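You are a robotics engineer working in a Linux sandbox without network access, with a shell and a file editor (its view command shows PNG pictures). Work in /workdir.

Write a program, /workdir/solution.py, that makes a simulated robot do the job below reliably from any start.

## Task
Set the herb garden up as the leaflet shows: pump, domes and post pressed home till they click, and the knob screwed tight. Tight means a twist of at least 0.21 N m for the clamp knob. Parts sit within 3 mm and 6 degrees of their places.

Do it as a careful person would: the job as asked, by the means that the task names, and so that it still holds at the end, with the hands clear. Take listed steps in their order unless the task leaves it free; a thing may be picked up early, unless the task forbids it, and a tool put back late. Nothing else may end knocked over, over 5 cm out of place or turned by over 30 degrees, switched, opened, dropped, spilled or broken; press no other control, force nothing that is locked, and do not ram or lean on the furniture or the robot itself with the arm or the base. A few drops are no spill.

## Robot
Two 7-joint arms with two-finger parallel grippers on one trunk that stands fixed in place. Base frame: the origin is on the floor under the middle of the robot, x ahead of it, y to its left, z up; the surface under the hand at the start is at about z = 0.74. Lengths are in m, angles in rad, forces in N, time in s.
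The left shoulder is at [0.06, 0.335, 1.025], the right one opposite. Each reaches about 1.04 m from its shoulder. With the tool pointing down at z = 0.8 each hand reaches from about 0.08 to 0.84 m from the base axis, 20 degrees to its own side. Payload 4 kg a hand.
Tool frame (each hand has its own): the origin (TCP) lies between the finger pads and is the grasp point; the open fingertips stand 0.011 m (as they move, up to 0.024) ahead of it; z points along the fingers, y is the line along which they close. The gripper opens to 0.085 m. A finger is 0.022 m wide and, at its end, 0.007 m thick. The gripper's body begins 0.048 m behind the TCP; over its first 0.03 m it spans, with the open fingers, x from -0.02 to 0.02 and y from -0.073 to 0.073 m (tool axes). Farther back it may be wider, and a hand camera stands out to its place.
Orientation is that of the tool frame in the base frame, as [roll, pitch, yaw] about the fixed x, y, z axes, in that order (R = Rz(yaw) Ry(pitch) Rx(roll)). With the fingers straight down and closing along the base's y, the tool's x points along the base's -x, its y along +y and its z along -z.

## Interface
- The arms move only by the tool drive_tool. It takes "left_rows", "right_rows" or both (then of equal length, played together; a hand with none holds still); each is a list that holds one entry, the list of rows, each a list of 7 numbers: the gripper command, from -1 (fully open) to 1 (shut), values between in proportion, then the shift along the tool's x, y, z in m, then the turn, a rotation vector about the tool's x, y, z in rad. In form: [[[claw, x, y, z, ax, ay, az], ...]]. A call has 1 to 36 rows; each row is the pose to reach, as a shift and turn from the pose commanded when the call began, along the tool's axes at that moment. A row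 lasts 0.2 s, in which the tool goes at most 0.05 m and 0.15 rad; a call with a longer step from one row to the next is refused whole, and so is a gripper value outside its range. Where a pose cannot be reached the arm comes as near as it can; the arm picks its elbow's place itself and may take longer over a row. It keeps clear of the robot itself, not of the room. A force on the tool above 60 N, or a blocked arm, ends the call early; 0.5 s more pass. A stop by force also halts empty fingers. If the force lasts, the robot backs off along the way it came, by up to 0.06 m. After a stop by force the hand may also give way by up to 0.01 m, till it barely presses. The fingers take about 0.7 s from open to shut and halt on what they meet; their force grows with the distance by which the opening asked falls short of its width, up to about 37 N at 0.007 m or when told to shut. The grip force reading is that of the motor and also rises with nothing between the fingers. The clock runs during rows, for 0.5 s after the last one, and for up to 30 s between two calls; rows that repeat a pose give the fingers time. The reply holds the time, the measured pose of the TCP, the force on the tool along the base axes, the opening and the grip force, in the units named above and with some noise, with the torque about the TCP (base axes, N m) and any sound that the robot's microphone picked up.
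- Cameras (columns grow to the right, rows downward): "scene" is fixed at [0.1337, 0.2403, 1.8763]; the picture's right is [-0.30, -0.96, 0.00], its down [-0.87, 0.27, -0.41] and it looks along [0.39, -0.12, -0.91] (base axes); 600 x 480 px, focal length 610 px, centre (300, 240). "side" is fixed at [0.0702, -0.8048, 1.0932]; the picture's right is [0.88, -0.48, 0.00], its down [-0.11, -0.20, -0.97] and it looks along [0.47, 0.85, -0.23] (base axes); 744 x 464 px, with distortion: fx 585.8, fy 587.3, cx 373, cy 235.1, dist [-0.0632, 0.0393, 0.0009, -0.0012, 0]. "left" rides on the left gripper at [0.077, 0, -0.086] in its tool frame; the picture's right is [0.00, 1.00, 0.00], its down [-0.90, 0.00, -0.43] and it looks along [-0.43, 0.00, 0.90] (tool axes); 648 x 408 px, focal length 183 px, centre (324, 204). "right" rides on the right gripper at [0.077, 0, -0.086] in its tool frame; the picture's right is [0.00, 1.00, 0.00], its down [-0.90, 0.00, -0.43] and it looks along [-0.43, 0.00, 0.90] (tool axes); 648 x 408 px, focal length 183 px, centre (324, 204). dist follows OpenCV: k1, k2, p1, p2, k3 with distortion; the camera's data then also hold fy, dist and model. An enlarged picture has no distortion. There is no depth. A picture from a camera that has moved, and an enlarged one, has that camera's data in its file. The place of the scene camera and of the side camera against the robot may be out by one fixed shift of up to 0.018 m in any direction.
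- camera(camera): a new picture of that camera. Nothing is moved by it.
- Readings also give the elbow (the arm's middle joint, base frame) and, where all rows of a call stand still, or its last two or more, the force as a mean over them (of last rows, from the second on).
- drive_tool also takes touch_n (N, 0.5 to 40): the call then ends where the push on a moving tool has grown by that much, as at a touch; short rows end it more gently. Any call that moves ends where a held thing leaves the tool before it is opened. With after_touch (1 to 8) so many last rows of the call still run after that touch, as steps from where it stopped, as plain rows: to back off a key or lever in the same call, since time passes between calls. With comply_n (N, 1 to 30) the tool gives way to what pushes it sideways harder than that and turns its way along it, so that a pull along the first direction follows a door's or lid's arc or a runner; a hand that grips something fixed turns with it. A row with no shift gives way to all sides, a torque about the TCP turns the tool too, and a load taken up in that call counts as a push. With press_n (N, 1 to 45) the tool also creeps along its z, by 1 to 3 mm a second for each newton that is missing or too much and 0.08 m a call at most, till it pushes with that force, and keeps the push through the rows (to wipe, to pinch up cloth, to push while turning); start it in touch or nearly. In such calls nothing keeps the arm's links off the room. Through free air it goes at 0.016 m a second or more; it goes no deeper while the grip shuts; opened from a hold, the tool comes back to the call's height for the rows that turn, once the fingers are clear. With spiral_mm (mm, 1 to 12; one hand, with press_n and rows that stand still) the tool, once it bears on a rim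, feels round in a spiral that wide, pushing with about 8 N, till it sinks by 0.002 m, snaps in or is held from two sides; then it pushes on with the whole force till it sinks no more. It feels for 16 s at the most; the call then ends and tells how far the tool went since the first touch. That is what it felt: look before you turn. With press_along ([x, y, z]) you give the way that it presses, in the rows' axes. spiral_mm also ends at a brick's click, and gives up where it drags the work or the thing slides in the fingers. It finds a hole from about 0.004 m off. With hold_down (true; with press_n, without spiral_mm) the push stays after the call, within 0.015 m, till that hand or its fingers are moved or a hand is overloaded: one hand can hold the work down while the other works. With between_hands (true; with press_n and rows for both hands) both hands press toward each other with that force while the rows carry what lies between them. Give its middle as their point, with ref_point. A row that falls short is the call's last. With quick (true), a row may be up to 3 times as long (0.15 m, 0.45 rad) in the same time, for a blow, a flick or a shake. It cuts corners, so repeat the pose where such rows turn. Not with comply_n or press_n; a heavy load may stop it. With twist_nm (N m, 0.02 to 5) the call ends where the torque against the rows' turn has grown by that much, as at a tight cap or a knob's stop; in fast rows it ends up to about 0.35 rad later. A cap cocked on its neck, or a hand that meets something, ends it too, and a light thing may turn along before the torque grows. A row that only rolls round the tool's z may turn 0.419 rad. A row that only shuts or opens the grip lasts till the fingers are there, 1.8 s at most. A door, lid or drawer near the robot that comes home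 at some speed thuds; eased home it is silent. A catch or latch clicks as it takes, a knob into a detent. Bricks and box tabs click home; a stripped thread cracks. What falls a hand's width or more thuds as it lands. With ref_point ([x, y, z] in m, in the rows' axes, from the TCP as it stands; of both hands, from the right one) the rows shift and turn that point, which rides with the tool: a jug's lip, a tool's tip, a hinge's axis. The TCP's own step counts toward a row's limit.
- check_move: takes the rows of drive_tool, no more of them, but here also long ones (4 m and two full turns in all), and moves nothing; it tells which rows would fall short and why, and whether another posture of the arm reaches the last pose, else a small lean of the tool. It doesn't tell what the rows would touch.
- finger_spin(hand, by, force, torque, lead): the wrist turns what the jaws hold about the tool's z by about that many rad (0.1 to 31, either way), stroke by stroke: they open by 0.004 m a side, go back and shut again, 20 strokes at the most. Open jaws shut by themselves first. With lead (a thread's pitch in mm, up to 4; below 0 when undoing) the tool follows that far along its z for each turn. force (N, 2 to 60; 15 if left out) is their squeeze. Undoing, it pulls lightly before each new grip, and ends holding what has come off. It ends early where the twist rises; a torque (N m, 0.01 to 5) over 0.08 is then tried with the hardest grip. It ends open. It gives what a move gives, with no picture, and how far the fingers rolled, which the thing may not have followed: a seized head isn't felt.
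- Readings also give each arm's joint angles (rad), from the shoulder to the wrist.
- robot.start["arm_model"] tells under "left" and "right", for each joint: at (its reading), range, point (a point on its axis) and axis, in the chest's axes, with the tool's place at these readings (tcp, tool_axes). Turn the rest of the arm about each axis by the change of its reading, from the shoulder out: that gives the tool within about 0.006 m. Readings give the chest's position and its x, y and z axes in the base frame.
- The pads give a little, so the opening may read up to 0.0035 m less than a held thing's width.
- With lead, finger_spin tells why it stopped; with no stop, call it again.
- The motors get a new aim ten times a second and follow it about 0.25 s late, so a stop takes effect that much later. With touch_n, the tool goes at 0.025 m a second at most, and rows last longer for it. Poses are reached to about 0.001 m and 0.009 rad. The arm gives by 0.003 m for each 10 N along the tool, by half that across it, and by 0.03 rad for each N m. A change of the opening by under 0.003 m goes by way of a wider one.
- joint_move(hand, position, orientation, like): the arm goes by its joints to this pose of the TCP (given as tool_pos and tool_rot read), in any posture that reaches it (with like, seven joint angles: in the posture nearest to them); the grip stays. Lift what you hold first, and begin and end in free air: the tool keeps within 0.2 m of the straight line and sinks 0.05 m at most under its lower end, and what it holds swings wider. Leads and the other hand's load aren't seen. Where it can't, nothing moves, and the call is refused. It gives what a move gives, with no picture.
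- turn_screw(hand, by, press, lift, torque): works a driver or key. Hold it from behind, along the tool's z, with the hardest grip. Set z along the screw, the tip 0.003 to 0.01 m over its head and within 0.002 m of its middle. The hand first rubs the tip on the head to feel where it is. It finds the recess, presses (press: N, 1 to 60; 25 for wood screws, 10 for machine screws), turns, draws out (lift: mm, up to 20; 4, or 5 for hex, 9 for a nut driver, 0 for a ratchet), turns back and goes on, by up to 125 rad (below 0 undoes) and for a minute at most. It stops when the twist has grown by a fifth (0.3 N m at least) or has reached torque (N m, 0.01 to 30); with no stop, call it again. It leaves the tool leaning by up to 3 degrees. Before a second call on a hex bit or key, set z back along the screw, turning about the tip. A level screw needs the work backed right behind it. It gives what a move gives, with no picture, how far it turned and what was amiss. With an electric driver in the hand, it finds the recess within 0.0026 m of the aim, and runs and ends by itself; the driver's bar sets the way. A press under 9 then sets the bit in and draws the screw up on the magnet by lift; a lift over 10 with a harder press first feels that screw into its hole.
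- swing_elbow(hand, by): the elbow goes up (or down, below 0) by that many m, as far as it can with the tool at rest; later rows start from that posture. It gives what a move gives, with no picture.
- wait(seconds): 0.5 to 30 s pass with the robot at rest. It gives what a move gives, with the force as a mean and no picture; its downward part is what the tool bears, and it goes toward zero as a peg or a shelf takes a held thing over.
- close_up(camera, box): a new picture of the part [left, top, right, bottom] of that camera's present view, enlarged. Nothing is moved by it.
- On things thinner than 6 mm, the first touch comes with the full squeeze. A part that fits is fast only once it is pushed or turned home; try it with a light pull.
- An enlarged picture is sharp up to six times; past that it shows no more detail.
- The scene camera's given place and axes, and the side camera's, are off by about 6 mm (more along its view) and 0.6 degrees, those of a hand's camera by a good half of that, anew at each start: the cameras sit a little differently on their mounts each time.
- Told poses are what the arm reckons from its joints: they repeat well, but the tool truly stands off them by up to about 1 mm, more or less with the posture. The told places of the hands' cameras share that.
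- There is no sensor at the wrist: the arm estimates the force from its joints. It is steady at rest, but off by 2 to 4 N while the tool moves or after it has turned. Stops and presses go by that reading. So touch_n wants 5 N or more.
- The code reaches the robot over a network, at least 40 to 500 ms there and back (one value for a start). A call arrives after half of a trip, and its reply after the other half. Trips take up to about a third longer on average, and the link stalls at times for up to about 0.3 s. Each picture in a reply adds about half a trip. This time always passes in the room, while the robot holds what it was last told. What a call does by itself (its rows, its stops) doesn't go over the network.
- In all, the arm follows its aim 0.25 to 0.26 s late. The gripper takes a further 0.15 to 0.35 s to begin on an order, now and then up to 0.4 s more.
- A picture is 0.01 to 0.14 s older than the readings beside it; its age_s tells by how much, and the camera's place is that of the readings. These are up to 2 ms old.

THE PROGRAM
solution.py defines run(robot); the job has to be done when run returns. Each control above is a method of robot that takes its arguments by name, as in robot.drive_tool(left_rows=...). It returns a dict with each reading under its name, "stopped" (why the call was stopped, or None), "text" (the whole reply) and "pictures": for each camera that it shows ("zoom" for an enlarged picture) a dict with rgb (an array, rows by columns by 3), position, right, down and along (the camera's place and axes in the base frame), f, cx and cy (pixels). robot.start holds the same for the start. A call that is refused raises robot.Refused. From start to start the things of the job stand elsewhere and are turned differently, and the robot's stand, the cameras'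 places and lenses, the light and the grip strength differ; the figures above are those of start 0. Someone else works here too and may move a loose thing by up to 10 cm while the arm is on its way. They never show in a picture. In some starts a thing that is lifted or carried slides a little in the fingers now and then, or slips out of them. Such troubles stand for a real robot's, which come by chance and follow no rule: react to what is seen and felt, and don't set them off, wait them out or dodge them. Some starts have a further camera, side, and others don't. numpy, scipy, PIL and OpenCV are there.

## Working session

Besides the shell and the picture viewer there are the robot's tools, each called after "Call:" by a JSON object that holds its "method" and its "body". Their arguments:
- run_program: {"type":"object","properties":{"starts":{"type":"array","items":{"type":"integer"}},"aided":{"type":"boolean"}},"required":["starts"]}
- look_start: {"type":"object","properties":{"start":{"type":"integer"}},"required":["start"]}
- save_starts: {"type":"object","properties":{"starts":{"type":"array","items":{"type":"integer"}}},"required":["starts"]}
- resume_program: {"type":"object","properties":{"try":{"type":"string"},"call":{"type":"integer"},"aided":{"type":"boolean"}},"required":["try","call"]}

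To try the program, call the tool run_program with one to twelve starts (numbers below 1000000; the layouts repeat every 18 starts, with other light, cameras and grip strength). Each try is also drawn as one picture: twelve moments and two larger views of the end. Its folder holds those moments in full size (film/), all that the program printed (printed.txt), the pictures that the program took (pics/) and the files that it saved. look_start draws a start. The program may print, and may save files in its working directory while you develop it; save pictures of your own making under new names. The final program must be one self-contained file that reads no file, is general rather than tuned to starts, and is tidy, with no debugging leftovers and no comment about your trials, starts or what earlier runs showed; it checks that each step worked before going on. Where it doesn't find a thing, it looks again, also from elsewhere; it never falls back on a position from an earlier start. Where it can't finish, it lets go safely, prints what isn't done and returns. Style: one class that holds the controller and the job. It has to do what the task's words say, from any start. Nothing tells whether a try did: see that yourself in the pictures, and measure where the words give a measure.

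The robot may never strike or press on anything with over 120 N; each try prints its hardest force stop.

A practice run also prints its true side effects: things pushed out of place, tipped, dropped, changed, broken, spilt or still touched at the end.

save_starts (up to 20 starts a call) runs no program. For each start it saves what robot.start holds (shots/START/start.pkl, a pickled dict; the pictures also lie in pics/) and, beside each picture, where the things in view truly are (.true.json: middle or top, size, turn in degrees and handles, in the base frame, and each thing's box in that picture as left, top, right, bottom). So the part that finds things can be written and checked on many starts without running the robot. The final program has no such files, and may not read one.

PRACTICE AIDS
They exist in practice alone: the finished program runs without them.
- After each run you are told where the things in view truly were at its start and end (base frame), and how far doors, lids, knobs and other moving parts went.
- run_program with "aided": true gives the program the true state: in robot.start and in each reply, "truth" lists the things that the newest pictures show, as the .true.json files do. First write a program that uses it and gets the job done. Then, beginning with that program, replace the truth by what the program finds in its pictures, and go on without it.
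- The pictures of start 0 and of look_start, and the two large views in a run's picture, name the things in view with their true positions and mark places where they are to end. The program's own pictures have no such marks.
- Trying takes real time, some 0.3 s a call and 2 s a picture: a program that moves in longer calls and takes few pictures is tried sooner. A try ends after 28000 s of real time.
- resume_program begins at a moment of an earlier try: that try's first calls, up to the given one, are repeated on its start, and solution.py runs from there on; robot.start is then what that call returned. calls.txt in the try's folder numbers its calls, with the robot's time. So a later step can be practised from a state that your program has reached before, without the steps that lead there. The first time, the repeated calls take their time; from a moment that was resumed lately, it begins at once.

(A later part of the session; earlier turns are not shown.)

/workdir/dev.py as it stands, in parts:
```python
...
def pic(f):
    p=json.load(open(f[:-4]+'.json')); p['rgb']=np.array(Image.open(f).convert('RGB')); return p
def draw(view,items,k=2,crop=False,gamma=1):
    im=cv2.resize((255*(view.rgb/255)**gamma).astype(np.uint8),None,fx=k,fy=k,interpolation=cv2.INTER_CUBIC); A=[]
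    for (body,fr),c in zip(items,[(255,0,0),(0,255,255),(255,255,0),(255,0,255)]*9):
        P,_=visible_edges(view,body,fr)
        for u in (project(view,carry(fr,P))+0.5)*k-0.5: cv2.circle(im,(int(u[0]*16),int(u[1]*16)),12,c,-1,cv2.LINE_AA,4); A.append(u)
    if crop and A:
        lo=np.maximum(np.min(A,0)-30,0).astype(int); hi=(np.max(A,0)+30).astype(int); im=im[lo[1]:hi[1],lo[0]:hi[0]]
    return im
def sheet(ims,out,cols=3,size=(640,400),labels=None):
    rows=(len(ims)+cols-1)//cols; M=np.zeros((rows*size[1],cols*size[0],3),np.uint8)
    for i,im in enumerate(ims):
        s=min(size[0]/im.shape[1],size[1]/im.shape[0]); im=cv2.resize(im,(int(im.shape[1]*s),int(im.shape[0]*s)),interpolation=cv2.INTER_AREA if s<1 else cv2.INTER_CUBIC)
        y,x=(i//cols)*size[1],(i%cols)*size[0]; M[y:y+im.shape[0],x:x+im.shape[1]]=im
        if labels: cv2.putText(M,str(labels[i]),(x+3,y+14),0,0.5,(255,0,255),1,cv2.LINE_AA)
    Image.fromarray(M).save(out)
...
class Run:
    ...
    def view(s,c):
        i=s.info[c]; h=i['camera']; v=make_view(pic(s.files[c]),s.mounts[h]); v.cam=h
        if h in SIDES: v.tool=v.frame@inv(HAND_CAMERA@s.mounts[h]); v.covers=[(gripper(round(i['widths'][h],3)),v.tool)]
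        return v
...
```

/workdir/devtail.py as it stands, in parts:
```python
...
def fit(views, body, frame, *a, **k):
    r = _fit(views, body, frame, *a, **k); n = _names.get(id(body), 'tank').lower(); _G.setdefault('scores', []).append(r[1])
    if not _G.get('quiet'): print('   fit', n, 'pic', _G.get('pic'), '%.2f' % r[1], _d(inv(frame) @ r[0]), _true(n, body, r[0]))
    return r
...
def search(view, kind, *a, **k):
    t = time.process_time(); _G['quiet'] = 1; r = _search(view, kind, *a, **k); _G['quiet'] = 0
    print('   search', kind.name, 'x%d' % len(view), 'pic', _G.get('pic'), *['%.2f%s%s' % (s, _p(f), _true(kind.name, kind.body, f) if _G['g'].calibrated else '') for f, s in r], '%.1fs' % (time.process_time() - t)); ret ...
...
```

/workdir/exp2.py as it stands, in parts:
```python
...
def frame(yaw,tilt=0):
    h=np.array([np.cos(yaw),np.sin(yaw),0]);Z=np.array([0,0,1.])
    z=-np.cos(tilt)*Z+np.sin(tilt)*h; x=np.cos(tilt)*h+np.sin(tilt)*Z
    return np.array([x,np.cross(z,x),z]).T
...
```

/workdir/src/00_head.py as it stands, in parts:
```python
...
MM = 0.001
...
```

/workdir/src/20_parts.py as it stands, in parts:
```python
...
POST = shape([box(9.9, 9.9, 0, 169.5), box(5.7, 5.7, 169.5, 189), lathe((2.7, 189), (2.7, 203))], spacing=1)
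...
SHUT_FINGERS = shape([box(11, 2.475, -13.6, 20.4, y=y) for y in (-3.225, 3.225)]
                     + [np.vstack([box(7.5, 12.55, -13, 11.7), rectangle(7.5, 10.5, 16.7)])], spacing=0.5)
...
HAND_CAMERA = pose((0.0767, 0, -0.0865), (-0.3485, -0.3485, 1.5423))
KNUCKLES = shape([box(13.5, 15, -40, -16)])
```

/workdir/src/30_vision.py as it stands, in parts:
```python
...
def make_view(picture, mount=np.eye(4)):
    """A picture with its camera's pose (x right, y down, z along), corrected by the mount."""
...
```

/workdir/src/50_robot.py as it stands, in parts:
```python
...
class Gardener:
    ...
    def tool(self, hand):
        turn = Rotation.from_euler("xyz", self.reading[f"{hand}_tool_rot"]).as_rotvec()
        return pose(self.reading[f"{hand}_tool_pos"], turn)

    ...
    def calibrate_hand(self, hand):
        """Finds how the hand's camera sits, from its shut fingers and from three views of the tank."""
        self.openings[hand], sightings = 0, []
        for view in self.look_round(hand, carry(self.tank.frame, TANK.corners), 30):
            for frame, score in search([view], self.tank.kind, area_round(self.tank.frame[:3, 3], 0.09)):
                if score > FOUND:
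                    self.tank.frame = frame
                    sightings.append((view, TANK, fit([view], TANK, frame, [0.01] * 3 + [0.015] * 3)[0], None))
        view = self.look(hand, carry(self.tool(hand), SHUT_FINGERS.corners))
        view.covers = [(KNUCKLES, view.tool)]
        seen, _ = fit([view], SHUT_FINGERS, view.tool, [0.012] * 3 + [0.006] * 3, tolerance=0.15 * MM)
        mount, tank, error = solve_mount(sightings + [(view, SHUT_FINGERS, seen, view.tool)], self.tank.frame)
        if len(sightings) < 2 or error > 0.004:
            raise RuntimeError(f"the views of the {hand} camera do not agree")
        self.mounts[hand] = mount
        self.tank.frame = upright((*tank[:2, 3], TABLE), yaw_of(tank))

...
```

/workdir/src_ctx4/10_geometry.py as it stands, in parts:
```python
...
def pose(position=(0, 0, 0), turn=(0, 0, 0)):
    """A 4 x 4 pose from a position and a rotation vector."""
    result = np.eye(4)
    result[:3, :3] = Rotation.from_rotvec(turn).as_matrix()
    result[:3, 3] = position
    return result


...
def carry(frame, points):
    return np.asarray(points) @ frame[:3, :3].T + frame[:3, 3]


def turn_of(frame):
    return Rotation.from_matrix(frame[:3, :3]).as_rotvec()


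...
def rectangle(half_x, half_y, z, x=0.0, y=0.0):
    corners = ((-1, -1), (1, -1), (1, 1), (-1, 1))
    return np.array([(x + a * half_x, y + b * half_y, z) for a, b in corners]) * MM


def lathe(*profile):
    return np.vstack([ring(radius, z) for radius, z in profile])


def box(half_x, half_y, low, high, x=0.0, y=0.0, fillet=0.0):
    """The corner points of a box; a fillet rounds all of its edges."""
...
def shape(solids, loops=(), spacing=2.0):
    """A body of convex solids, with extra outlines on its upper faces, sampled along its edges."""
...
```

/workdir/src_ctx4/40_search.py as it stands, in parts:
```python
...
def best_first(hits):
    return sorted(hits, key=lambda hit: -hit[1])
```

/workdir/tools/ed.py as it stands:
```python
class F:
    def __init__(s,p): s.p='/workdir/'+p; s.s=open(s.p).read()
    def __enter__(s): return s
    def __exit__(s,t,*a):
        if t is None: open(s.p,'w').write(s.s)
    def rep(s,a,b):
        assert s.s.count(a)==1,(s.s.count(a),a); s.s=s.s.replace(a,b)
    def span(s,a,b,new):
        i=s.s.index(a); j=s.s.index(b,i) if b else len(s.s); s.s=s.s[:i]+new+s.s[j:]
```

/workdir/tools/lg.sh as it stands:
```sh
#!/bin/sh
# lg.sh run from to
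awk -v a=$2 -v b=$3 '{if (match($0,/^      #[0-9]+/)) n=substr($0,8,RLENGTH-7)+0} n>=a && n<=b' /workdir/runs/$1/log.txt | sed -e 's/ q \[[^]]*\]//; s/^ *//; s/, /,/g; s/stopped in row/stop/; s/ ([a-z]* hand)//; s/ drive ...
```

Call:
{"method": "run_program", "body": {"starts": [12,14,6,3], "aided": true}}

```text
start 12: the program ran to its end; ended at 1075 s after 331 calls; force stops 0; side effects: none; picture: runs/024_start12/film.png
truly, at the start (base frame, m): herb garden tank middle [0.674, 0.089, 0.78], turned 97.0 degrees; planting deck middle [0.519, 0.396, 0.746], turned -133.0 degrees; net basket middle [0.354, -0.107, 0.765], turned -2.0 degrees; basil seed plug middle [0.528, 0.176, 0.769], turned -20.0 degrees; net basket middle [0.717, -0.23, 0.765], turned -31.0 degrees; basil seed plug middle [0.453, -0.054, 0.769], turned 52.0 degrees; net basket middle [0.632, -0.359, 0.765], turned -79.0 degrees; basil seed plug middle [0.59, -0.217, 0.769], turned 15.0 degrees; grow light hood middle [0.719, 0.37, 0.75], turned -96.0 degrees; water pump middle [0.587, -0.113, 0.755], turned -30.0 degrees; grow dome middle [0.677, -0.13, 0.76], turned -16.0 degrees; grow dome middle [0.541, -0.353, 0.76], turned -151.0 degrees; grow dome middle [0.722, -0.333, 0.76], turned -153.0 degrees; lamp post middle [0.846, 0.298, 0.847], turned -65.0 degrees; clamp knob middle [0.524, -0.109, 0.75], turned -111.0 degrees
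truly, at the end (base frame, m): herb garden tank middle [0.658, 0.09, 0.78], turned 97.0 degrees; planting deck middle [0.675, 0.092, 0.814], turned -84.0 degrees; net basket middle [0.667, 0.166, 0.809], turned 95.0 degrees; basil seed plug middle [0.667, 0.165, 0.817], turned 32.0 degrees; net basket middle [0.675, 0.092, 0.809], turned -9.0 degrees; basil seed plug middle [0.675, 0.092, 0.817], turned 28.0 degrees; net basket middle [0.683, 0.017, 0.809], turned -57.0 degrees; basil seed plug middle [0.684, 0.017, 0.817], turned 21.0 degrees; grow light hood middle [0.645, 0.088, 0.965], turned 96.0 degrees; water pump middle [0.68, 0.055, 0.763], turned -83.0 degrees; grow dome middle [0.667, 0.166, 0.843], turned -40.0 degrees; grow dome middle [0.683, 0.017, 0.843], turned -84.0 degrees; grow dome middle [0.675, 0.092, 0.843], turned -131.0 degrees; lamp post middle [0.61, 0.084, 0.887], turned -83.0 degrees; clamp knob middle [0.61, 0.084, 0.985], turned -50.0 degrees

start 14: the program ran to its end; ended at 1867 s after 684 calls; force stops 0; side effects: none; picture: runs/024_start14/film.png
truly, at the start (base frame, m): herb garden tank middle [0.637, -0.008, 0.78], turned -2.0 degrees; planting deck middle [0.471, 0.4, 0.746], turned -122.0 degrees; net basket middle [0.683, -0.334, 0.765], turned -68.0 degrees; basil seed plug middle [0.573, 0.165, 0.769], turned -157.0 degrees; net basket middle [0.397, -0.037, 0.765], turned 176.0 degrees; basil seed plug middle [0.777, -0.294, 0.769], turned 12.0 degrees; net basket middle [0.52, -0.188, 0.765], turned 55.0 degrees; basil seed plug middle [0.709, -0.231, 0.769], turned -83.0 degrees; grow light hood middle [0.751, 0.425, 0.75], turned -73.0 degrees; water pump middle [0.475, 0.018,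 0.755], turned 179.0 degrees; grow dome middle [0.753, 0.112, 0.76], turned -83.0 degrees; grow dome middle [0.666, -0.164, 0.76], turned -10.0 degrees; grow dome middle [0.57, -0.298, 0.76], turned -99.0 degrees; lamp post middle [0.879, 0.241, 0.847], turned -66.0 degrees; clamp knob middle [0.393, 0.076, 0.75], turned -97.0 degrees
truly, at the end (base frame, m): herb garden tank middle [0.603, -0.01, 0.78], turned -1.0 degrees; planting deck middle [0.604, -0.028, 0.814], turned 179.0 degrees; net basket middle [0.679, -0.028, 0.809], turned -52.0 degrees; basil seed plug middle [0.53, -0.026, 0.817], turned -160.0 degrees; net basket middle [0.529, -0.026, 0.809], turned -167.0 degrees; basil seed plug middle [0.679, -0.029, 0.817], turned 42.0 degrees; net basket middle [0.604, -0.027, 0.809], turned 54.0 degrees; basil seed plug middle [0.605, -0.027, 0.817], turned -84.0 degrees; grow light hood middle [0.603, 0.002, 0.965], turned 179.0 degrees; water pump middle [0.565, -0.028, 0.763], turned -1.0 degrees; grow dome middle [0.529, -0.026, 0.843], turned -82.0 degrees; grow dome middle [0.604, -0.027, 0.843], turned -10.0 degrees; grow dome middle [0.679, -0.028, 0.843], turned -40.0 degrees; lamp post middle [0.604, 0.038, 0.887], turned -1.0 degrees; clamp knob middle [0.604, 0.038, 0.985], turned -147.0 degrees

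start 6: the program ran to its end; ended at 938 s after 340 calls; force stops 0; side effects: none; picture: runs/024_start6/film.png
truly, at the start (base frame, m): herb garden tank middle [0.666, 0.111, 0.78], turned -88.0 degrees; planting deck middle [0.385, 0.286, 0.746], turned 162.0 degrees; net basket middle [0.505, 0.158, 0.765], turned 105.0 degrees; basil seed plug middle [0.472, -0.159, 0.769], turned 167.0 degrees; net basket middle [0.503, 0.04, 0.765], turned 2.0 degrees; basil seed plug middle [0.375, -0.254, 0.769], turned -60.0 degrees; net basket middle [0.592, -0.283, 0.765], turned 94.0 degrees; basil seed plug middle [0.651, -0.117, 0.769], turned 90.0 degrees; grow light hood middle [0.488, 0.519, 0.75], turned -50.0 degrees; water pump middle [0.467, -0.046, 0.755], turned -63.0 degrees; grow dome middle [0.768, -0.27, 0.76], turned 56.0 degrees; grow dome middle [0.746, -0.092, 0.76], turned 29.0 degrees; grow dome middle [0.567, -0.13, 0.76], turned -177.0 degrees; lamp post middle [0.734, 0.335, 0.847], turned -119.0 degrees; clamp knob middle [0.388, 0.12, 0.75], turned 175.0 degrees
truly, at the end (base frame, m): herb garden tank middle [0.601, 0.114, 0.78], turned -87.0 degrees; planting deck middle [0.584, 0.114, 0.814], turned 93.0 degrees; net basket middle [0.581, 0.189, 0.809], turned 112.0 degrees; basil seed plug middle [0.583, 0.114, 0.817], turned -161.0 degrees; net basket middle [0.583, 0.114, 0.809], turned 5.0 degrees; basil seed plug middle [0.588, 0.039, 0.817], turned 63.0 degrees; net basket middle [0.588, 0.039, 0.809], turned 111.0 degrees; basil seed plug middle [0.582, 0.188, 0.817], turned 81.0 degrees; grow light hood middle [0.613, 0.115, 0.965], turned -88.0 degrees; water pump middle [0.581, 0.151, 0.763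], turned -87.0 degrees; grow dome middle [0.588, 0.039, 0.843], turned 80.0 degrees; grow dome middle [0.581, 0.189, 0.843], turned 35.0 degrees; grow dome middle [0.583, 0.114, 0.843], turned 170.0 degrees; lamp post middle [0.649, 0.116, 0.887], turned -87.0 degrees; clamp knob middle [0.649, 0.116, 0.985], turned -110.0 degrees

start 3: the program ran to its end; ended at 1123 s after 378 calls; force stops 0; side effects: none; picture: runs/024_start3/film.png
truly, at the start (base frame, m): herb garden tank middle [0.716, 0.056, 0.78], turned -99.0 degrees; planting deck middle [0.511, 0.417, 0.746], turned -88.0 degrees; net basket middle [0.688, -0.133, 0.765], turned -110.0 degrees; basil seed plug middle [0.776, -0.128, 0.769], turned -82.0 degrees; net basket middle [0.649, -0.258, 0.765], turned -47.0 degrees; basil seed plug middle [0.559, -0.238, 0.769], turned -64.0 degrees; net basket middle [0.695, -0.411, 0.765], turned 40.0 degrees; basil seed plug middle [0.492, -0.426, 0.769], turned 66.0 degrees; grow light hood middle [0.655, 0.379, 0.75], turned -85.0 degrees; water pump middle [0.393, -0.104, 0.755], turned -159.0 degrees; grow dome middle [0.776, -0.221, 0.76], turned -168.0 degrees; grow dome middle [0.575, -0.148, 0.76], turned -95.0 degrees; grow dome middle [0.369, -0.233, 0.76], turned 102.0 degrees; lamp post middle [0.797, 0.27, 0.847], turned -86.0 degrees; clamp knob middle [0.572, 0.166, 0.75], turned 77.0 degrees
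truly, at the end (base frame, m): herb garden tank middle [0.582, 0.079, 0.78], turned -99.0 degrees; planting deck middle [0.564, 0.081, 0.814], turned -100.0 degrees; net basket middle [0.577, 0.156, 0.809], turned -80.0 degrees; basil seed plug middle [0.578, 0.156, 0.817], turned -50.0 degrees; net basket middle [0.564, 0.082, 0.809], turned 6.0 degrees; basil seed plug middle [0.563, 0.081, 0.817], turned -21.0 degrees; net basket middle [0.552, 0.007, 0.809], turned 30.0 degrees; basil seed plug middle [0.551, 0.006, 0.817], turned 57.0 degrees; grow light hood middle [0.594, 0.077, 0.965], turned -100.0 degrees; water pump middle [0.571, 0.119, 0.763], turned -99.0 degrees; grow dome middle [0.564, 0.082, 0.843], turned -160.0 degrees; grow dome middle [0.577, 0.156, 0.843], turned -66.0 degrees; grow dome middle [0.552, 0.007, 0.843], turned -178.0 degrees; lamp post middle [0.629, 0.071, 0.887], turned 81.0 degrees; clamp knob middle [0.629, 0.071, 0.985], turned 167.0 degrees
```

```bash
cd /workdir; python tools/sum.py 024 9
```

```text
== 024_start3 PU DE BA BA BA PL PL PL DO DO DO (knob l0>0 t0>-0) pull PO-FAIL#273 
  #277 post DROP <post 717 085 75 l90> {pos@289 0.86 l90 e1} {pac@289 0.28 l0 e0} (post l90>0 t24>-65) PO 
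  #318 hood DROP {hoo@330 0.92 l0 e1} HO KN yaw-0.6 END left [] tight True cpu 183
== 024_start6 
  #42 miss pump {pum@54 0.80 l0 e1} none:pump (pump l0>0 t0>0) PU DE BA BA BA PL PL PL DO DO DO pull PO HO KN yaw-0.8 END left [] tight True cpu 87
== 024_start12 PU DE BA BA BA PL PL PL DO DO DO pull PO 
  #268 hood DROP {hoo@280 0.90 l0 e2} HO*2 KN@ yaw-1.2 END left [] tight True cpu 97
== 024_start14 none:pump (pump l0>0 t0>-0) PU@ DE-FAIL#81*3 DE*11 BA BA BA-FAIL#160 BA PL PL PL-FAIL#219 PL-FAIL#225 PL-FAIL#231 PL-FAIL#237 
  #238 plug does not go onto its seat {plu@257 0.87 l0 e1} PL-FAIL#271 PL-FAIL#277 PL-FAIL#283 PL-FAIL#289 
  #290 plug does not go onto its seat {plu@309 0.87 l0 e1} PL-FAIL#323 PL-FAIL#329 PL-FAIL#335 PL-FAIL#341 
  #342 plug does not go onto its seat {plu@361 0.88 l0 e1} PL DO DO DO pull ? 
  #457 post DROP <post 702 065 75 l90> {pos@469 0.77 l90 e1} {pac@469 0.25 l0 e0} (post l90>0 t-49>40) PO HO-FAIL#524*12 HO-FAIL#558*15 HO-FAIL#586*12 HO-FAIL#594*2 
  #595 hood does not go onto its seat 
  #599 hood DROP <hood 277 -249 751 l174> {hoo@611 0.53 l0 e1} {hoo@617 0.49 l0 e636} {hoo@623 0.28 l5 e458} {hoo@629 0.52 l0 e1} HO*3 KN yaw-0.5 END left [] tight True cpu 334
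```

```bash
cd /workdir; sh tools/lg.sh 024_start14 70 84 150; echo; sh tools/lg.sh 024_start14 155 166 150; echo; sh tools/lg.sh 024_start14 204 226 170; echo; sh tools/lg.sh 024_start3 267 274 150
```

```text
#70 t192.3 l 1  [0.4547,0.3669,0.7641] F [-0.8,-0.1,-1.6] w 0.0347
#71 t193.3 l 2  [0.4548,0.3669,0.7641] F [-0.2,-0.4,-1.2] w 0.0347
TAKE True w 34.7
#72 t194.9 l 5  [0.4545,0.3675,0.84] F [0.2,0.2,-4.1] w 0.0347
#73 t200.3 l 19  [0.6095,-0.0073,0.8646] F [-0.6,0.2,-2.9] w 0.0347
load deck pic 74 0.27/0.88 (-0.8 -4.1 -5.2|1.3 0.1 -0.0)  ERR(-0.2 -3.8 -5.7 y0.1 tilt0)
settle tank pic 74 0.59 col 1.00 0.37 (-1.2 -2.8 0.0|0.0 0.0 -0.3)  ERR(-0.6 -2.6 0.0 y-0.2 tilt0)
#75 t202.6 l 2  [0.5988,-0.0223,0.8703] F [-1.7,-0.3,-2.3] w 0.0347
#76 t204.4 l 6 8 [0.5995,-0.0223,0.8545] F [1.5,-0.1,0.7] w 0.0347
#77 t207.5 l 16 7 [0.5992,-0.0225,0.8447] F [0.0,-1.1,-3.3] w 0.0347 stop 12: TOUCH
#78 t208.7 l 3  [0.5981,-0.0222,0.8471] F [-0.6,1.1,-3.0] w 0.0347
#79 t210.3 l 11 7 [0.5982,-0.0218,0.8449] F [-1.4,-1.2,1.5] w 0.0347 stop 5: TOUCH
#80 t211.5 l 3  [0.5988,-0.0236,0.8478] F [0.7,-0.8,0.6] w 0.0347
#81 t214.4 l 11 7 [0.5989,-0.0238,0.8322] F [-1.4,0.3,0.7] w 0.0347
PUSH deck False click False off (0.2 -1.2 -5.3|0.2 -0.0 -0.3) #81 t214
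#82 t215.6 l 3  [0.5984,-0.0231,0.8686] F [0.2,-0.5,-2.5] w 0.0347
#83 t217.8 l 3  [0.599,-0.0027,0.8697] F [-1.3,0.1,-3.2] w 0.0347
load deck pic 84 0.88/0.88 (-0.0 0.1 -0.1|0.7 0.0 0.0)  ERR(-1.1 -4.7 -5.0 y-0.1 tilt1)
settle tank pic 84 0.55 col 1.00 0.37 (-0.3 2.2 0.0|0.0 0.0 0.2)  ERR(-0.8 -0.5 0.0 y-0.1 tilt0)

#155 t364.1 l 6  [0.3964,-0.0423,0.8773] F [-1.3,1.0,-1.3] w 0.0424
#156 t367.1 l 11  [0.6016,-0.0009,0.911] F [-0.6,0.3,-1.2] w 0.0424
load basket pic 157 0.45/0.78 (-0.6 1.0 -5.4|1.2 0.3 0.0)  ERR(-0.3 -3.8 -5.6 tilt0)
settle tank pic 157 0.57 col 1.00 0.67 (0.2 -5.1 0.0|0.0 0.0 -1.2)  ERR(1.2 -4.2 0.0 y-1.1 tilt0)
fit deck pic 157 0.67 (0.4 -0.4 -0.0|0.0 0.0 0.6)  ERR(0.6 -5.8 -0.0 y-0.5 tilt0)
#158 t369.5 l 4  [0.5631,-0.0275,0.917] F [0.1,0.4,-0.6] w 0.0424
#159 t373.1 l 15 8 [0.5628,-0.0275,0.8725] F [1.0,-0.7,0.1] w 0.0424
#160 t377.6 l 19 7 [0.5625,-0.0275,0.8458] F [0.1,0.4,1.1] w 0.0424
PUSH basket False click False off (-0.6 -0.1 -4.8|0.3 0.1 0.0) #160 t378
#161 t379.2 l 5  [0.5629,-0.0274,0.9165] F [-0.1,-0.9,-2.3] w 0.0424
#162 t380.8 l 4  [0.54,0.0133,0.9163] F [-0.9,0.6,-0.9] w 0.0424
load basket pic 163 0.78/0.77 (0.1 0.1 -0.0|0.1 -0.1 0.0)  ERR(0.1 -4.4 -5.4 tilt1)
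settle tank pic 163 0.61 col 1.00 0.73 (-2.7 -0.7 0.0|0.0 0.0 0.6)  ERR(-1.7 -4.7 0.0 y-0.4 tilt0)
fit deck pic 163 0.53 (1.6 -0.3 0.0|0.0 0.0 0.5)  ERR(-0.9 -5.2 0.0 y0.1 tilt0)
#164 t383.3 l 4  [0.5607,-0.0279,0.9156] F [-1.3,-0.5,0.0] w 0.0424
#165 t386.9 l 15 8 [0.5617,-0.0279,0.8721] F [1.6,0.5,0.8] w 0.0424
#166 t391.4 l 19 7 [0.5617,-0.0281,0.8461] F [0.0,0.0,1.6] w 0.0424
PUSH basket True click False off (0.4 -0.1 -4.5|0.0 -0.1 -0.0) #166 t391

#204 t475.3 r 6  [0.6379,-0.0269,0.9387] F [-0.5,1.8,-0.6] w 0.0424
fit plug pic 205 0.76 (0.8 -0.2 1.7|-0.5 1.2 -0.1)  ERR(1.0 -0.1 1.4 tilt0)
PLAN plug [574.1 165.2 740.0|y-0.0 l0.0] left grip [ 0.  0. 53.] head -30>-32 tilt 0>-0 to [562.5 -24.1 788.0|y-1.6 l0.0] cost 1.2 2.5s #205
#206 t485.4 r 32  [0.2009,-0.6012,1.0979] F [0.5,1.4,0.1] w 0.0424
#207 t491.4 l 27  [0.5737,0.1645,0.8866] F [0.9,-0.5,-1.5] w 0.0504
settle plug pic 208 0.83 col 0.92 1.00 (2.4 -2.7 0.0|0.0 0.0 0.0)  ERR(3.5 -2.5 -0.2 tilt0)
#209 t492.6 l 1  [0.5759,0.1621,0.8763] F [0.5,-0.4,-0.5] w 0.0504
#210 t495.8 l 13 12 [0.577,0.1617,0.8162] F [-0.5,0.3,0.4] w 0.0504
#211 t497.0 l 3 12 [0.5765,0.1628,0.8111] F [-1.5,-0.3,1.2] w 0.0504
#212 t498.8 l 1  [0.5764,0.1626,0.8116] F [-1.4,-0.4,0.6] w 0.0328
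#213 t499.8 l 2  [0.5764,0.1626,0.8116] F [-1.4,-0.2,0.6] w 0.0328
TAKE True w 32.8
#214 t501.7 l 6  [0.5764,0.1633,0.8871] F [-0.6,0.3,-1.9] w 0.0328
#215 t505.0 l 10  [0.5422,-0.0245,0.9393] F [-1.4,0.1,0.0] w 0.0328
load plug pic 216 0.64/0.83 (-1.9 0.4 -6.5|0.4 1.4 0.2)  ERR(2.3 -2.4 -6.5 tilt0)
settle tank pic 216 0.63 col 1.00 0.43 (1.2 -4.0 0.0|0.0 0.0 -1.0)  ERR(2.4 -4.0 -0.0 y-0.6 tilt0)
fit basket pic 216 0.59 (0.1 0.2 0.0|0.0 0.0 -0.0)  ERR(2.8 -2.6 -0.0 tilt0)
#217 t506.7 l 2  [0.5639,-0.0265,0.9457] F [-1.0,0.1,-0.9] w 0.0328
#218 t510.4 l 15 8 [0.5645,-0.0266,0.9015] F [-0.2,1.8,1.2] w 0.0328
#219 t516.6 l 28 7 [0.5639,-0.026,0.8601] F [0.3,-1.4,-1.3] w 0.0328
PUSH plug False click False off (-0.1 0.3 -5.5|-0.0 0.1 -0.3) #219 t517
#220 t518.5 l 6  [0.5633,-0.0268,0.946] F [0.3,-0.7,-2.3] w 0.0328
#221 t520.4 l 3  [0.5465,-0.0167,0.9457] F [-0.4,-0.3,-1.0] w 0.0328
load plug pic 222 0.84/0.84 (0.0 0.0 0.1|0.1 0.1 0.0)  ERR(2.5 -1.9 -6.1 tilt1)
settle tank pic 222 0.65 col 1.00 0.43 (-0.1 0.7 0.0|0.0 0.0 0.1)  ERR(2.3 -3.3 -0.0 y-0.5 tilt0)
fit basket pic 222 0.59 (0.0 -0.0 0.0|0.0 0.0 0.0)  ERR(2.6 -2.2 -0.0 tilt0)
#223 t522.1 l 2  [0.5639,-0.0258,0.9451] F [0.2,-0.5,-2.1] w 0.0328
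#224 t525.8 l 15 8 [0.5637,-0.0256,0.9012] F [-0.5,0.4,0.5] w 0.0328
#225 t532.0 l 28 7 [0.5637,-0.0258,0.8601] F [-2.3,0.1,1.6] w 0.0328
PUSH plug False click False off (0.4 0.1 -5.4|0.1 -0.1 0.2) #225 t532
#226 t533.8 l 6  [0.5636,-0.0259,0.9449] F [-0.5,-0.5,-0.8] w 0.0328

#267 t653.7 l 5  [0.7889,0.2693,0.9942] F [-1.1,-0.9,-1.9] w 0.02
#268 t657.0 l 13  [0.6048,0.0821,1.0496] F [-0.3,-1.0,-0.7] w 0.02
load post pic 269 0.67/0.73 (-39.1 0.5 3.6|0.2 12.3 0.1)  ERR(-18.8 3.3 1.5 y-0.5 tilt0)
settle tank pic 269 0.69 col 1.00 0.70 (0.3 -0.5 0.0|0.0 0.0 0.1)  ERR(-0.9 -0.4 -0.0 y0.4 tilt0)
#270 t659.2 l 3  [0.6239,0.0715,1.05] F [-2.2,1.2,-1.2] w 0.02
#271 t663.5 l 18 8 [0.6239,0.0711,0.9963] F [0.7,-2.3,-0.1] w 0.02
#272 t670.3 l 31 7 [0.6244,0.0716,0.9505] F [-0.4,0.7,-1.9] w 0.02
#273 t672.2 l 6 14 [0.6248,0.0718,0.9389] F [-0.1,0.6,-0.5] w 0.02
PUSH post False click False off (1.0 0.8 -17.8|0.1 -0.2 0.0) #273 t672
INJECT post 4 8
```

```bash
cd /workdir; for r in 020 021 024; do grep "MOUNT\|shut_fingers" runs/${r}_start14/log.txt | cut -c1-110; done; echo; grep -h "shut_fingers" runs/017*/log.txt runs/02[014]*/log.txt | awk '{print $5}' | sort | uniq -c | tr '\n' ' '; echo; for d in runs/017* runs/02[014]*; do grep MOUNT $d/log.txt | head -2 | awk '{printf "%s ", $NF}'; done
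```

```text
   fit shut_fingers pic 17 0.88 (-2.3 -4.3 3.8|0.0 0.2 -0.0) 
  MOUNT (4.6 -0.8 -4.2|-0.2 -0.1 0.3) err 0.31
   fit shut_fingers pic 25 0.83 (-0.5 -2.3 2.2|-0.2 -0.1 0.8) 
  MOUNT (2.3 0.7 -2.3|0.1 -0.1 -0.3) err 0.36
  MOUNT (-1.0 12.2 4.3|-0.2 0.3 0.1) err 0.18
   fit shut_fingers pic 17 0.88 (-2.3 -4.3 3.8|0.0 0.2 -0.0) 
  MOUNT (4.6 -0.9 -4.1|-0.2 -0.1 0.3) err 0.31
   fit shut_fingers pic 25 0.82 (-0.5 -2.3 2.2|-0.2 -0.3 -0.2) 
  MOUNT (2.4 0.7 -2.3|0.1 -0.1 -0.3) err 0.35
  MOUNT (-1.0 12.2 4.4|-0.2 0.3 0.2) err 0.18
   fit shut_fingers pic 17 0.70 (-2.2 -4.2 -7.3|0.1 0.0 -0.9) 
  MOUNT (5.3 -9.7 -0.8|-1.5 -0.2 0.3) err 3.31
   fit shut_fingers pic 25 0.83 (-0.5 -2.3 2.3|-0.2 -0.1 0.7) 
  MOUNT (2.2 0.8 -2.4|0.1 -0.1 -0.5) err 0.30
  MOUNT (-0.6 12.4 4.3|-0.2 0.3 -0.0) err 0.18

      1 0.70       1 0.73       2 0.76       5 0.79       1 0.80       6 0.81       1 0.82       9 0.83       3 0.84       5 0.85       3 0.86       5 0.87       5 0.88       1 0.90 
0.47 0.58 0.44 0.46 0.48 0.50 0.42 0.69 0.57 0.50 0.49 0.82 0.38 0.79 0.80 0.37 0.55 0.43 0.64 0.45 0.44 0.41 0.65 0.48 0.31 0.36 0.48 0.73 0.69 0.54 0.47 0.57 0.42 0.41 0.31 0.35 0.30 0.58 0.46 0.52 0.41 0.32 3.31 0.30 0.33 0.47 0.59 0.47 
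```

```bash
cd /workdir; cat > /tmp/cf.py <<'E'
import sys; sys.path.insert(0,'/workdir')
from dev import *
import re,time
r=np.random.default_rng(0); bad=[0,0]; N=0; offs=[]
for d in sum((sorted(glob.glob(p)) for p in sys.argv[1:]),[]):
    R=Run(os.path.basename(d))
    for c in map(int,re.findall(r'shut_fingers pic (\d+)',open(d+'/log.txt').read())):
        p=pic(R.files[c]); v=make_view(p); v.tool=v.frame@inv(HAND_CAMERA); v.covers=[(KNUCKLES,v.tool)]
        true=v.frame@inv(HAND_CAMERA@R.mounts[R.info[c]['camera']]); offs.append((inv(v.tool)@true)[:3,3])
        for k in range(3):
            t=v.tool@pose(r.normal(size=3)*1.5*MM)
            a=fit([v],SHUT_FINGERS,t,[0.012]*3+[0.006]*3,tolerance=.15*MM)
            B=best_first([fit([v],SHUT_FINGERS,t@pose(s),[0.008]*3+[0.006]*3,tolerance=.15*MM) for s in product((-5*MM,5*MM),repeat=3)])
            e=[norm((f-true)[:3,3])/MM for f,s in [a]+B]; N+=1; bad[0]+=e[0]>1; bad[1]+=e[1]>1
            if max(e[:2])>1 or sum(x<1 for x in e[1:])<2: print(d,c,np.round(e,1),np.round([s for f,s in [a]+B],2))
print(bad,N,np.abs(offs).max(0),np.std(offs,0))
E
timeout 560 python /tmp/cf.py 'runs/017*' > /tmp/a.txt & timeout 560 python /tmp/cf.py 'runs/020*' > /tmp/b.txt; wait; cat /tmp/a.txt /tmp/b.txt
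```

```text
runs/017_start5 26 [ 1.   1.1  1.   1.   1.   9.4 10.5  7.8  8.5] [0.83 0.83 0.83 0.83 0.83 0.71 0.7  0.52 0.5 ]
runs/017_start5 26 [ 1.1  1.1  1.   1.   1.   1.   1.   8.5 12.4] [0.83 0.83 0.83 0.83 0.83 0.83 0.83 0.5  0.43]
runs/017_start5 26 [ 1.   1.   1.   9.4 10.5 10.5  8.2  5.7  8.1] [0.83 0.83 0.83 0.71 0.7  0.7  0.69 0.57 0.5 ]
[np.int64(3), np.int64(3)] 48 [0.0068 0.0046 0.0056] [0.0027 0.0024 0.0024]
runs/020_start10 18 [ 1.1  1.1  1.1 12.1 12.1  0.8  1.4 20.  20. ] [0.79 0.79 0.79 0.7  0.7  0.68 0.66 0.6  0.6 ]
runs/020_start10 18 [ 1.1  1.1  1.1  1.1  1.1 11.2 11.2 12.1 20.9] [0.79 0.79 0.79 0.79 0.79 0.71 0.71 0.7  0.59]
runs/020_start10 18 [ 1.1  1.1  1.1  1.1  1.1 12.1 12.1 16.1 18.1] [0.79 0.79 0.79 0.79 0.79 0.71 0.7  0.67 0.62]
runs/020_start12 18 [ 0.5  0.5  4.7  6.9  8.   8.6  8.6 11.7 15.6] [0.9  0.9  0.77 0.61 0.59 0.58 0.58 0.5  0.32]
runs/020_start14 17 [10.1  0.1  0.1  0.1 10.2 11.  15.6 10.9 10.8] [0.73 0.88 0.88 0.88 0.73 0.5  0.48 0.36 0.35]
runs/020_start15 17 [10.8  0.4  0.4  0.4  9.9  9.9  9.9 14.  19.2] [0.74 0.86 0.86 0.86 0.75 0.75 0.75 0.73 0.64]
runs/020_start17 18 [15.3  0.2  0.2  0.2  0.2 10.3 10.3 15.3 18.8] [0.69 0.8  0.79 0.79 0.79 0.72 0.72 0.68 0.59]
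[np.int64(6), np.int64(3)] 48 [0.0031 0.0042 0.0097] [0.0019 0.0023 0.0041]
```

```bash
cd /workdir; python - <<'E'
import sys; sys.path.insert(0,'tools')
from ed import F
with F('src/50_robot.py') as f:
    f.rep("""        seen, _ = fit([view], SHUT_FINGERS, view.tool, [0.012] * 3 + [0.006] * 3, tolerance=0.15 * MM)
""","""        guesses = [view.tool @ pose(MM * np.array(shift)) for shift in product((-4, 4), (-4, 4), (-9, -3, 3, 9))]
        seen, _ = best_first([fit([view], SHUT_FINGERS, guess, [8 * MM] * 3 + [0.006] * 3, tolerance=0.15 * MM)
                              for guess in guesses])[0]
""")
    f.rep("error > 0.004","error > 0.0018")
E
cat > /tmp/pp.py <<'E'
import sys; sys.path.insert(0,'/workdir')
from dev import *
ims=[];lab=[]
for n,c in [('024_start3',269),('020_start13',265),('020_start15',244)]:
    R=Run(n); v=R.view(c); f=v.tool@R.info[c]['hold']; pivot=pose(carry(f,(0,0,.158)),turn_of(v.tool))
    f,s=fit([v],POST,f,(.0015,.0005,.0005,.015,.0095,.015),pivot,.0004)
    im=draw(v,[(POST,f)],k=4,gamma=0.7,crop=True); ims.append(im); lab.append(n+' %.2f'%s)
sheet(ims,'v/s.png',3,(420,700),lab)
E
python /tmp/pp.py
```

```text
(no output)
```

View /workdir/v/s.png

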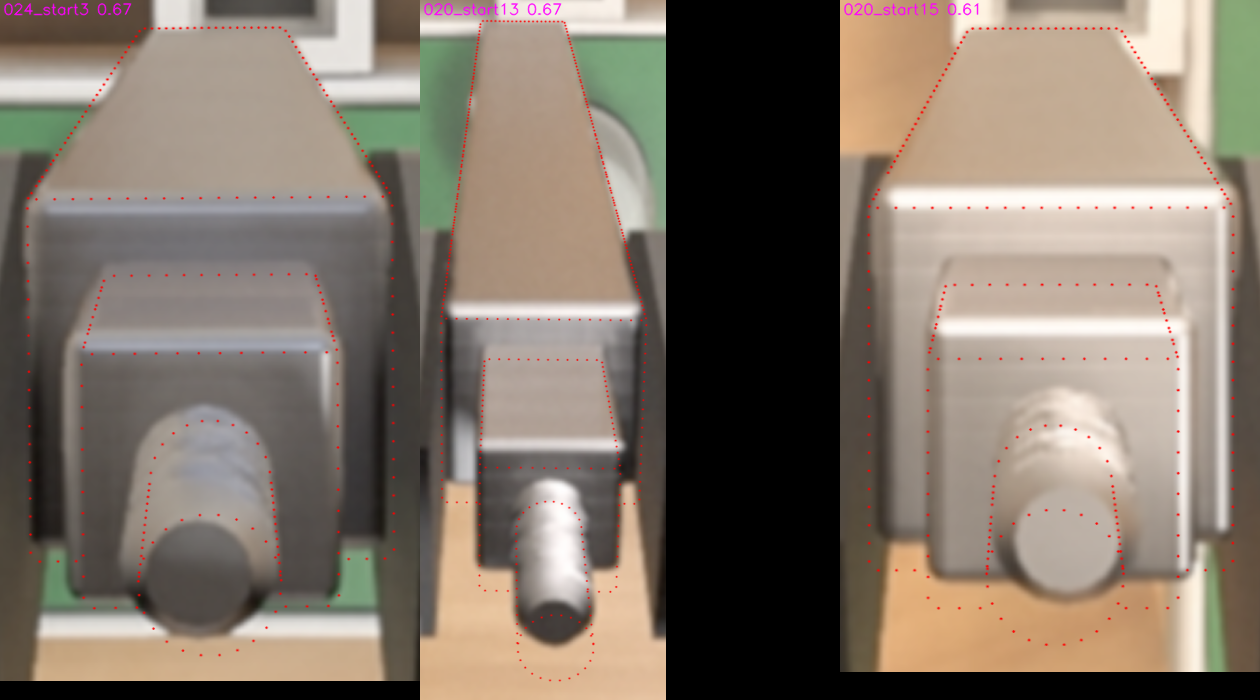

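```bash
cd /workdir; cat > /tmp/pm.py <<'E'
import sys; sys.path.insert(0,'/workdir')
from dev import *
import re
C=[]
for d in sorted(glob.glob('runs/017*')+glob.glob('runs/020*')+['runs/024_start3','runs/024_start6','runs/024_start12']):
    m=re.search(r'(?:fit|load) post pic (\d+)',open(d+'/log.txt').read())
    if m:
        R=Run(os.path.basename(d)); c=int(m[1]); v=R.view(c); f=v.tool@R.info[c]['hold']; C.append((v,f,pose(carry(f,(0,0,.158)),turn_of(v.tool))))
P=dict(c=0.,w=9.9,sh=169.5,t=5.7,th=189.,r=2.7,top=203.,rc=0.); ST=dict(c=.6,w=.15,sh=.7,t=.2,th=.7,r=.2,top=.8,rc=.5)
def body(p): return shape([np.vstack([rectangle(p['w']-p['c'],p['w']-p['c'],0),box(p['w'],p['w'],2,p['sh'])]),box(p['t'],p['t'],p['sh'],p['th']),lathe((p['r'],p['th']),(p['r'],p['top']-1),(p['r']-p['rc'],p['top']))],spacing=1)
def ev(p,show=0):
    b=body(p); R=[fit([v],b,f,(.003,.0005,.002,.015,.03,.015),pv,.0004) for v,f,pv in C]
    if show:
        D=np.array([[*(inv(pv)@r[0]@inv(f)@pv)[:3,3]/MM,*np.degrees(turn_of(inv(pv)@r[0]@inv(f)@pv)),r[1],np.degrees(np.arcsin(v.tool[2,0]))] for r,(v,f,pv) in zip(R,C)]); print(D.mean(0).round(2),D.std(0).round(2))
        if show>1: print(D[np.argsort(D[:,7])].round(2))
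    return np.mean([r[1] for r in R])
s=ev(P,1)
for it in range(3):
    for k in P:
        for sg in (1,-1):
            q={**P,k:P[k]+sg*ST[k]}
            if q[k]<0: continue
            t=ev(q)
            if t>s+.001: P,s=q,t; break
    print(s,P,flush=True)
ev(P,2)
E
timeout 570 python /tmp/pm.py
```

```text
[-1.1  -0.02  1.37  0.26 -0.02  0.08  0.74 24.6 ] [1.06 0.11 1.01 0.28 0.49 0.26 0.05 8.8 ]
0.7928798895219435 {'c': 0.0, 'w': 9.75, 'sh': 168.8, 't': 5.9, 'th': 189.0, 'r': 2.9000000000000004, 'top': 202.2, 'rc': 0.0}
0.8016979654764482 {'c': 0.0, 'w': 9.6, 'sh': 169.5, 't': 5.9, 'th': 189.0, 'r': 2.9000000000000004, 'top': 202.2, 'rc': 0.0}
0.8016979654764482 {'c': 0.0, 'w': 9.6, 'sh': 169.5, 't': 5.9, 'th': 189.0, 'r': 2.9000000000000004, 'top': 202.2, 'rc': 0.0}
[ 0.46 -0.08 -0.42  0.28 -0.08  0.03  0.8  24.6 ] [1.1  0.1  1.07 0.3  0.22 0.29 0.02 8.8 ]
[[ 0.94  0.09 -0.24 -0.02 -0.09 -0.75  0.77 11.75]
 [-0.68  0.04  0.66  0.47 -0.18  0.17  0.81 11.98]
 [-0.73 -0.11  2.05  0.25  0.06 -0.14  0.79 12.02]
 [ 0.89 -0.1  -0.48  0.35 -0.02 -0.22  0.77 12.04]
 [-0.06 -0.21 -0.98  0.79 -0.04  0.21  0.82 24.63]
 [ 1.7  -0.12  0.87  0.43  0.02 -0.13  0.77 24.69]
 [-0.88  0.04 -0.29  0.91  0.2  -0.01  0.82 24.78]
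 [ 0.43 -0.06 -0.3   0.2  -0.29 -0.07  0.78 24.8 ]
 [ 1.4  -0.01  0.29 -0.11  0.09  0.17  0.79 24.8 ]
 [-0.99 -0.11 -1.48  0.23 -0.48  0.18  0.79 24.83]
 [ 2.49 -0.04 -1.36 -0.24  0.17  0.61  0.82 24.91]
 [ 0.22 -0.1   0.31  0.46 -0.35  0.01  0.82 24.96]
 [-0.11 -0.04 -1.69  0.17 -0.43  0.24  0.83 36.67]
 [-0.03 -0.17 -1.22  0.36 -0.21  0.25  0.85 36.79]
 [ 0.07 -0.32 -0.46  0.34  0.33  0.21  0.81 36.82]
 [ 2.61  0.02 -2.38 -0.14 -0.08 -0.16  0.79 37.07]]
```

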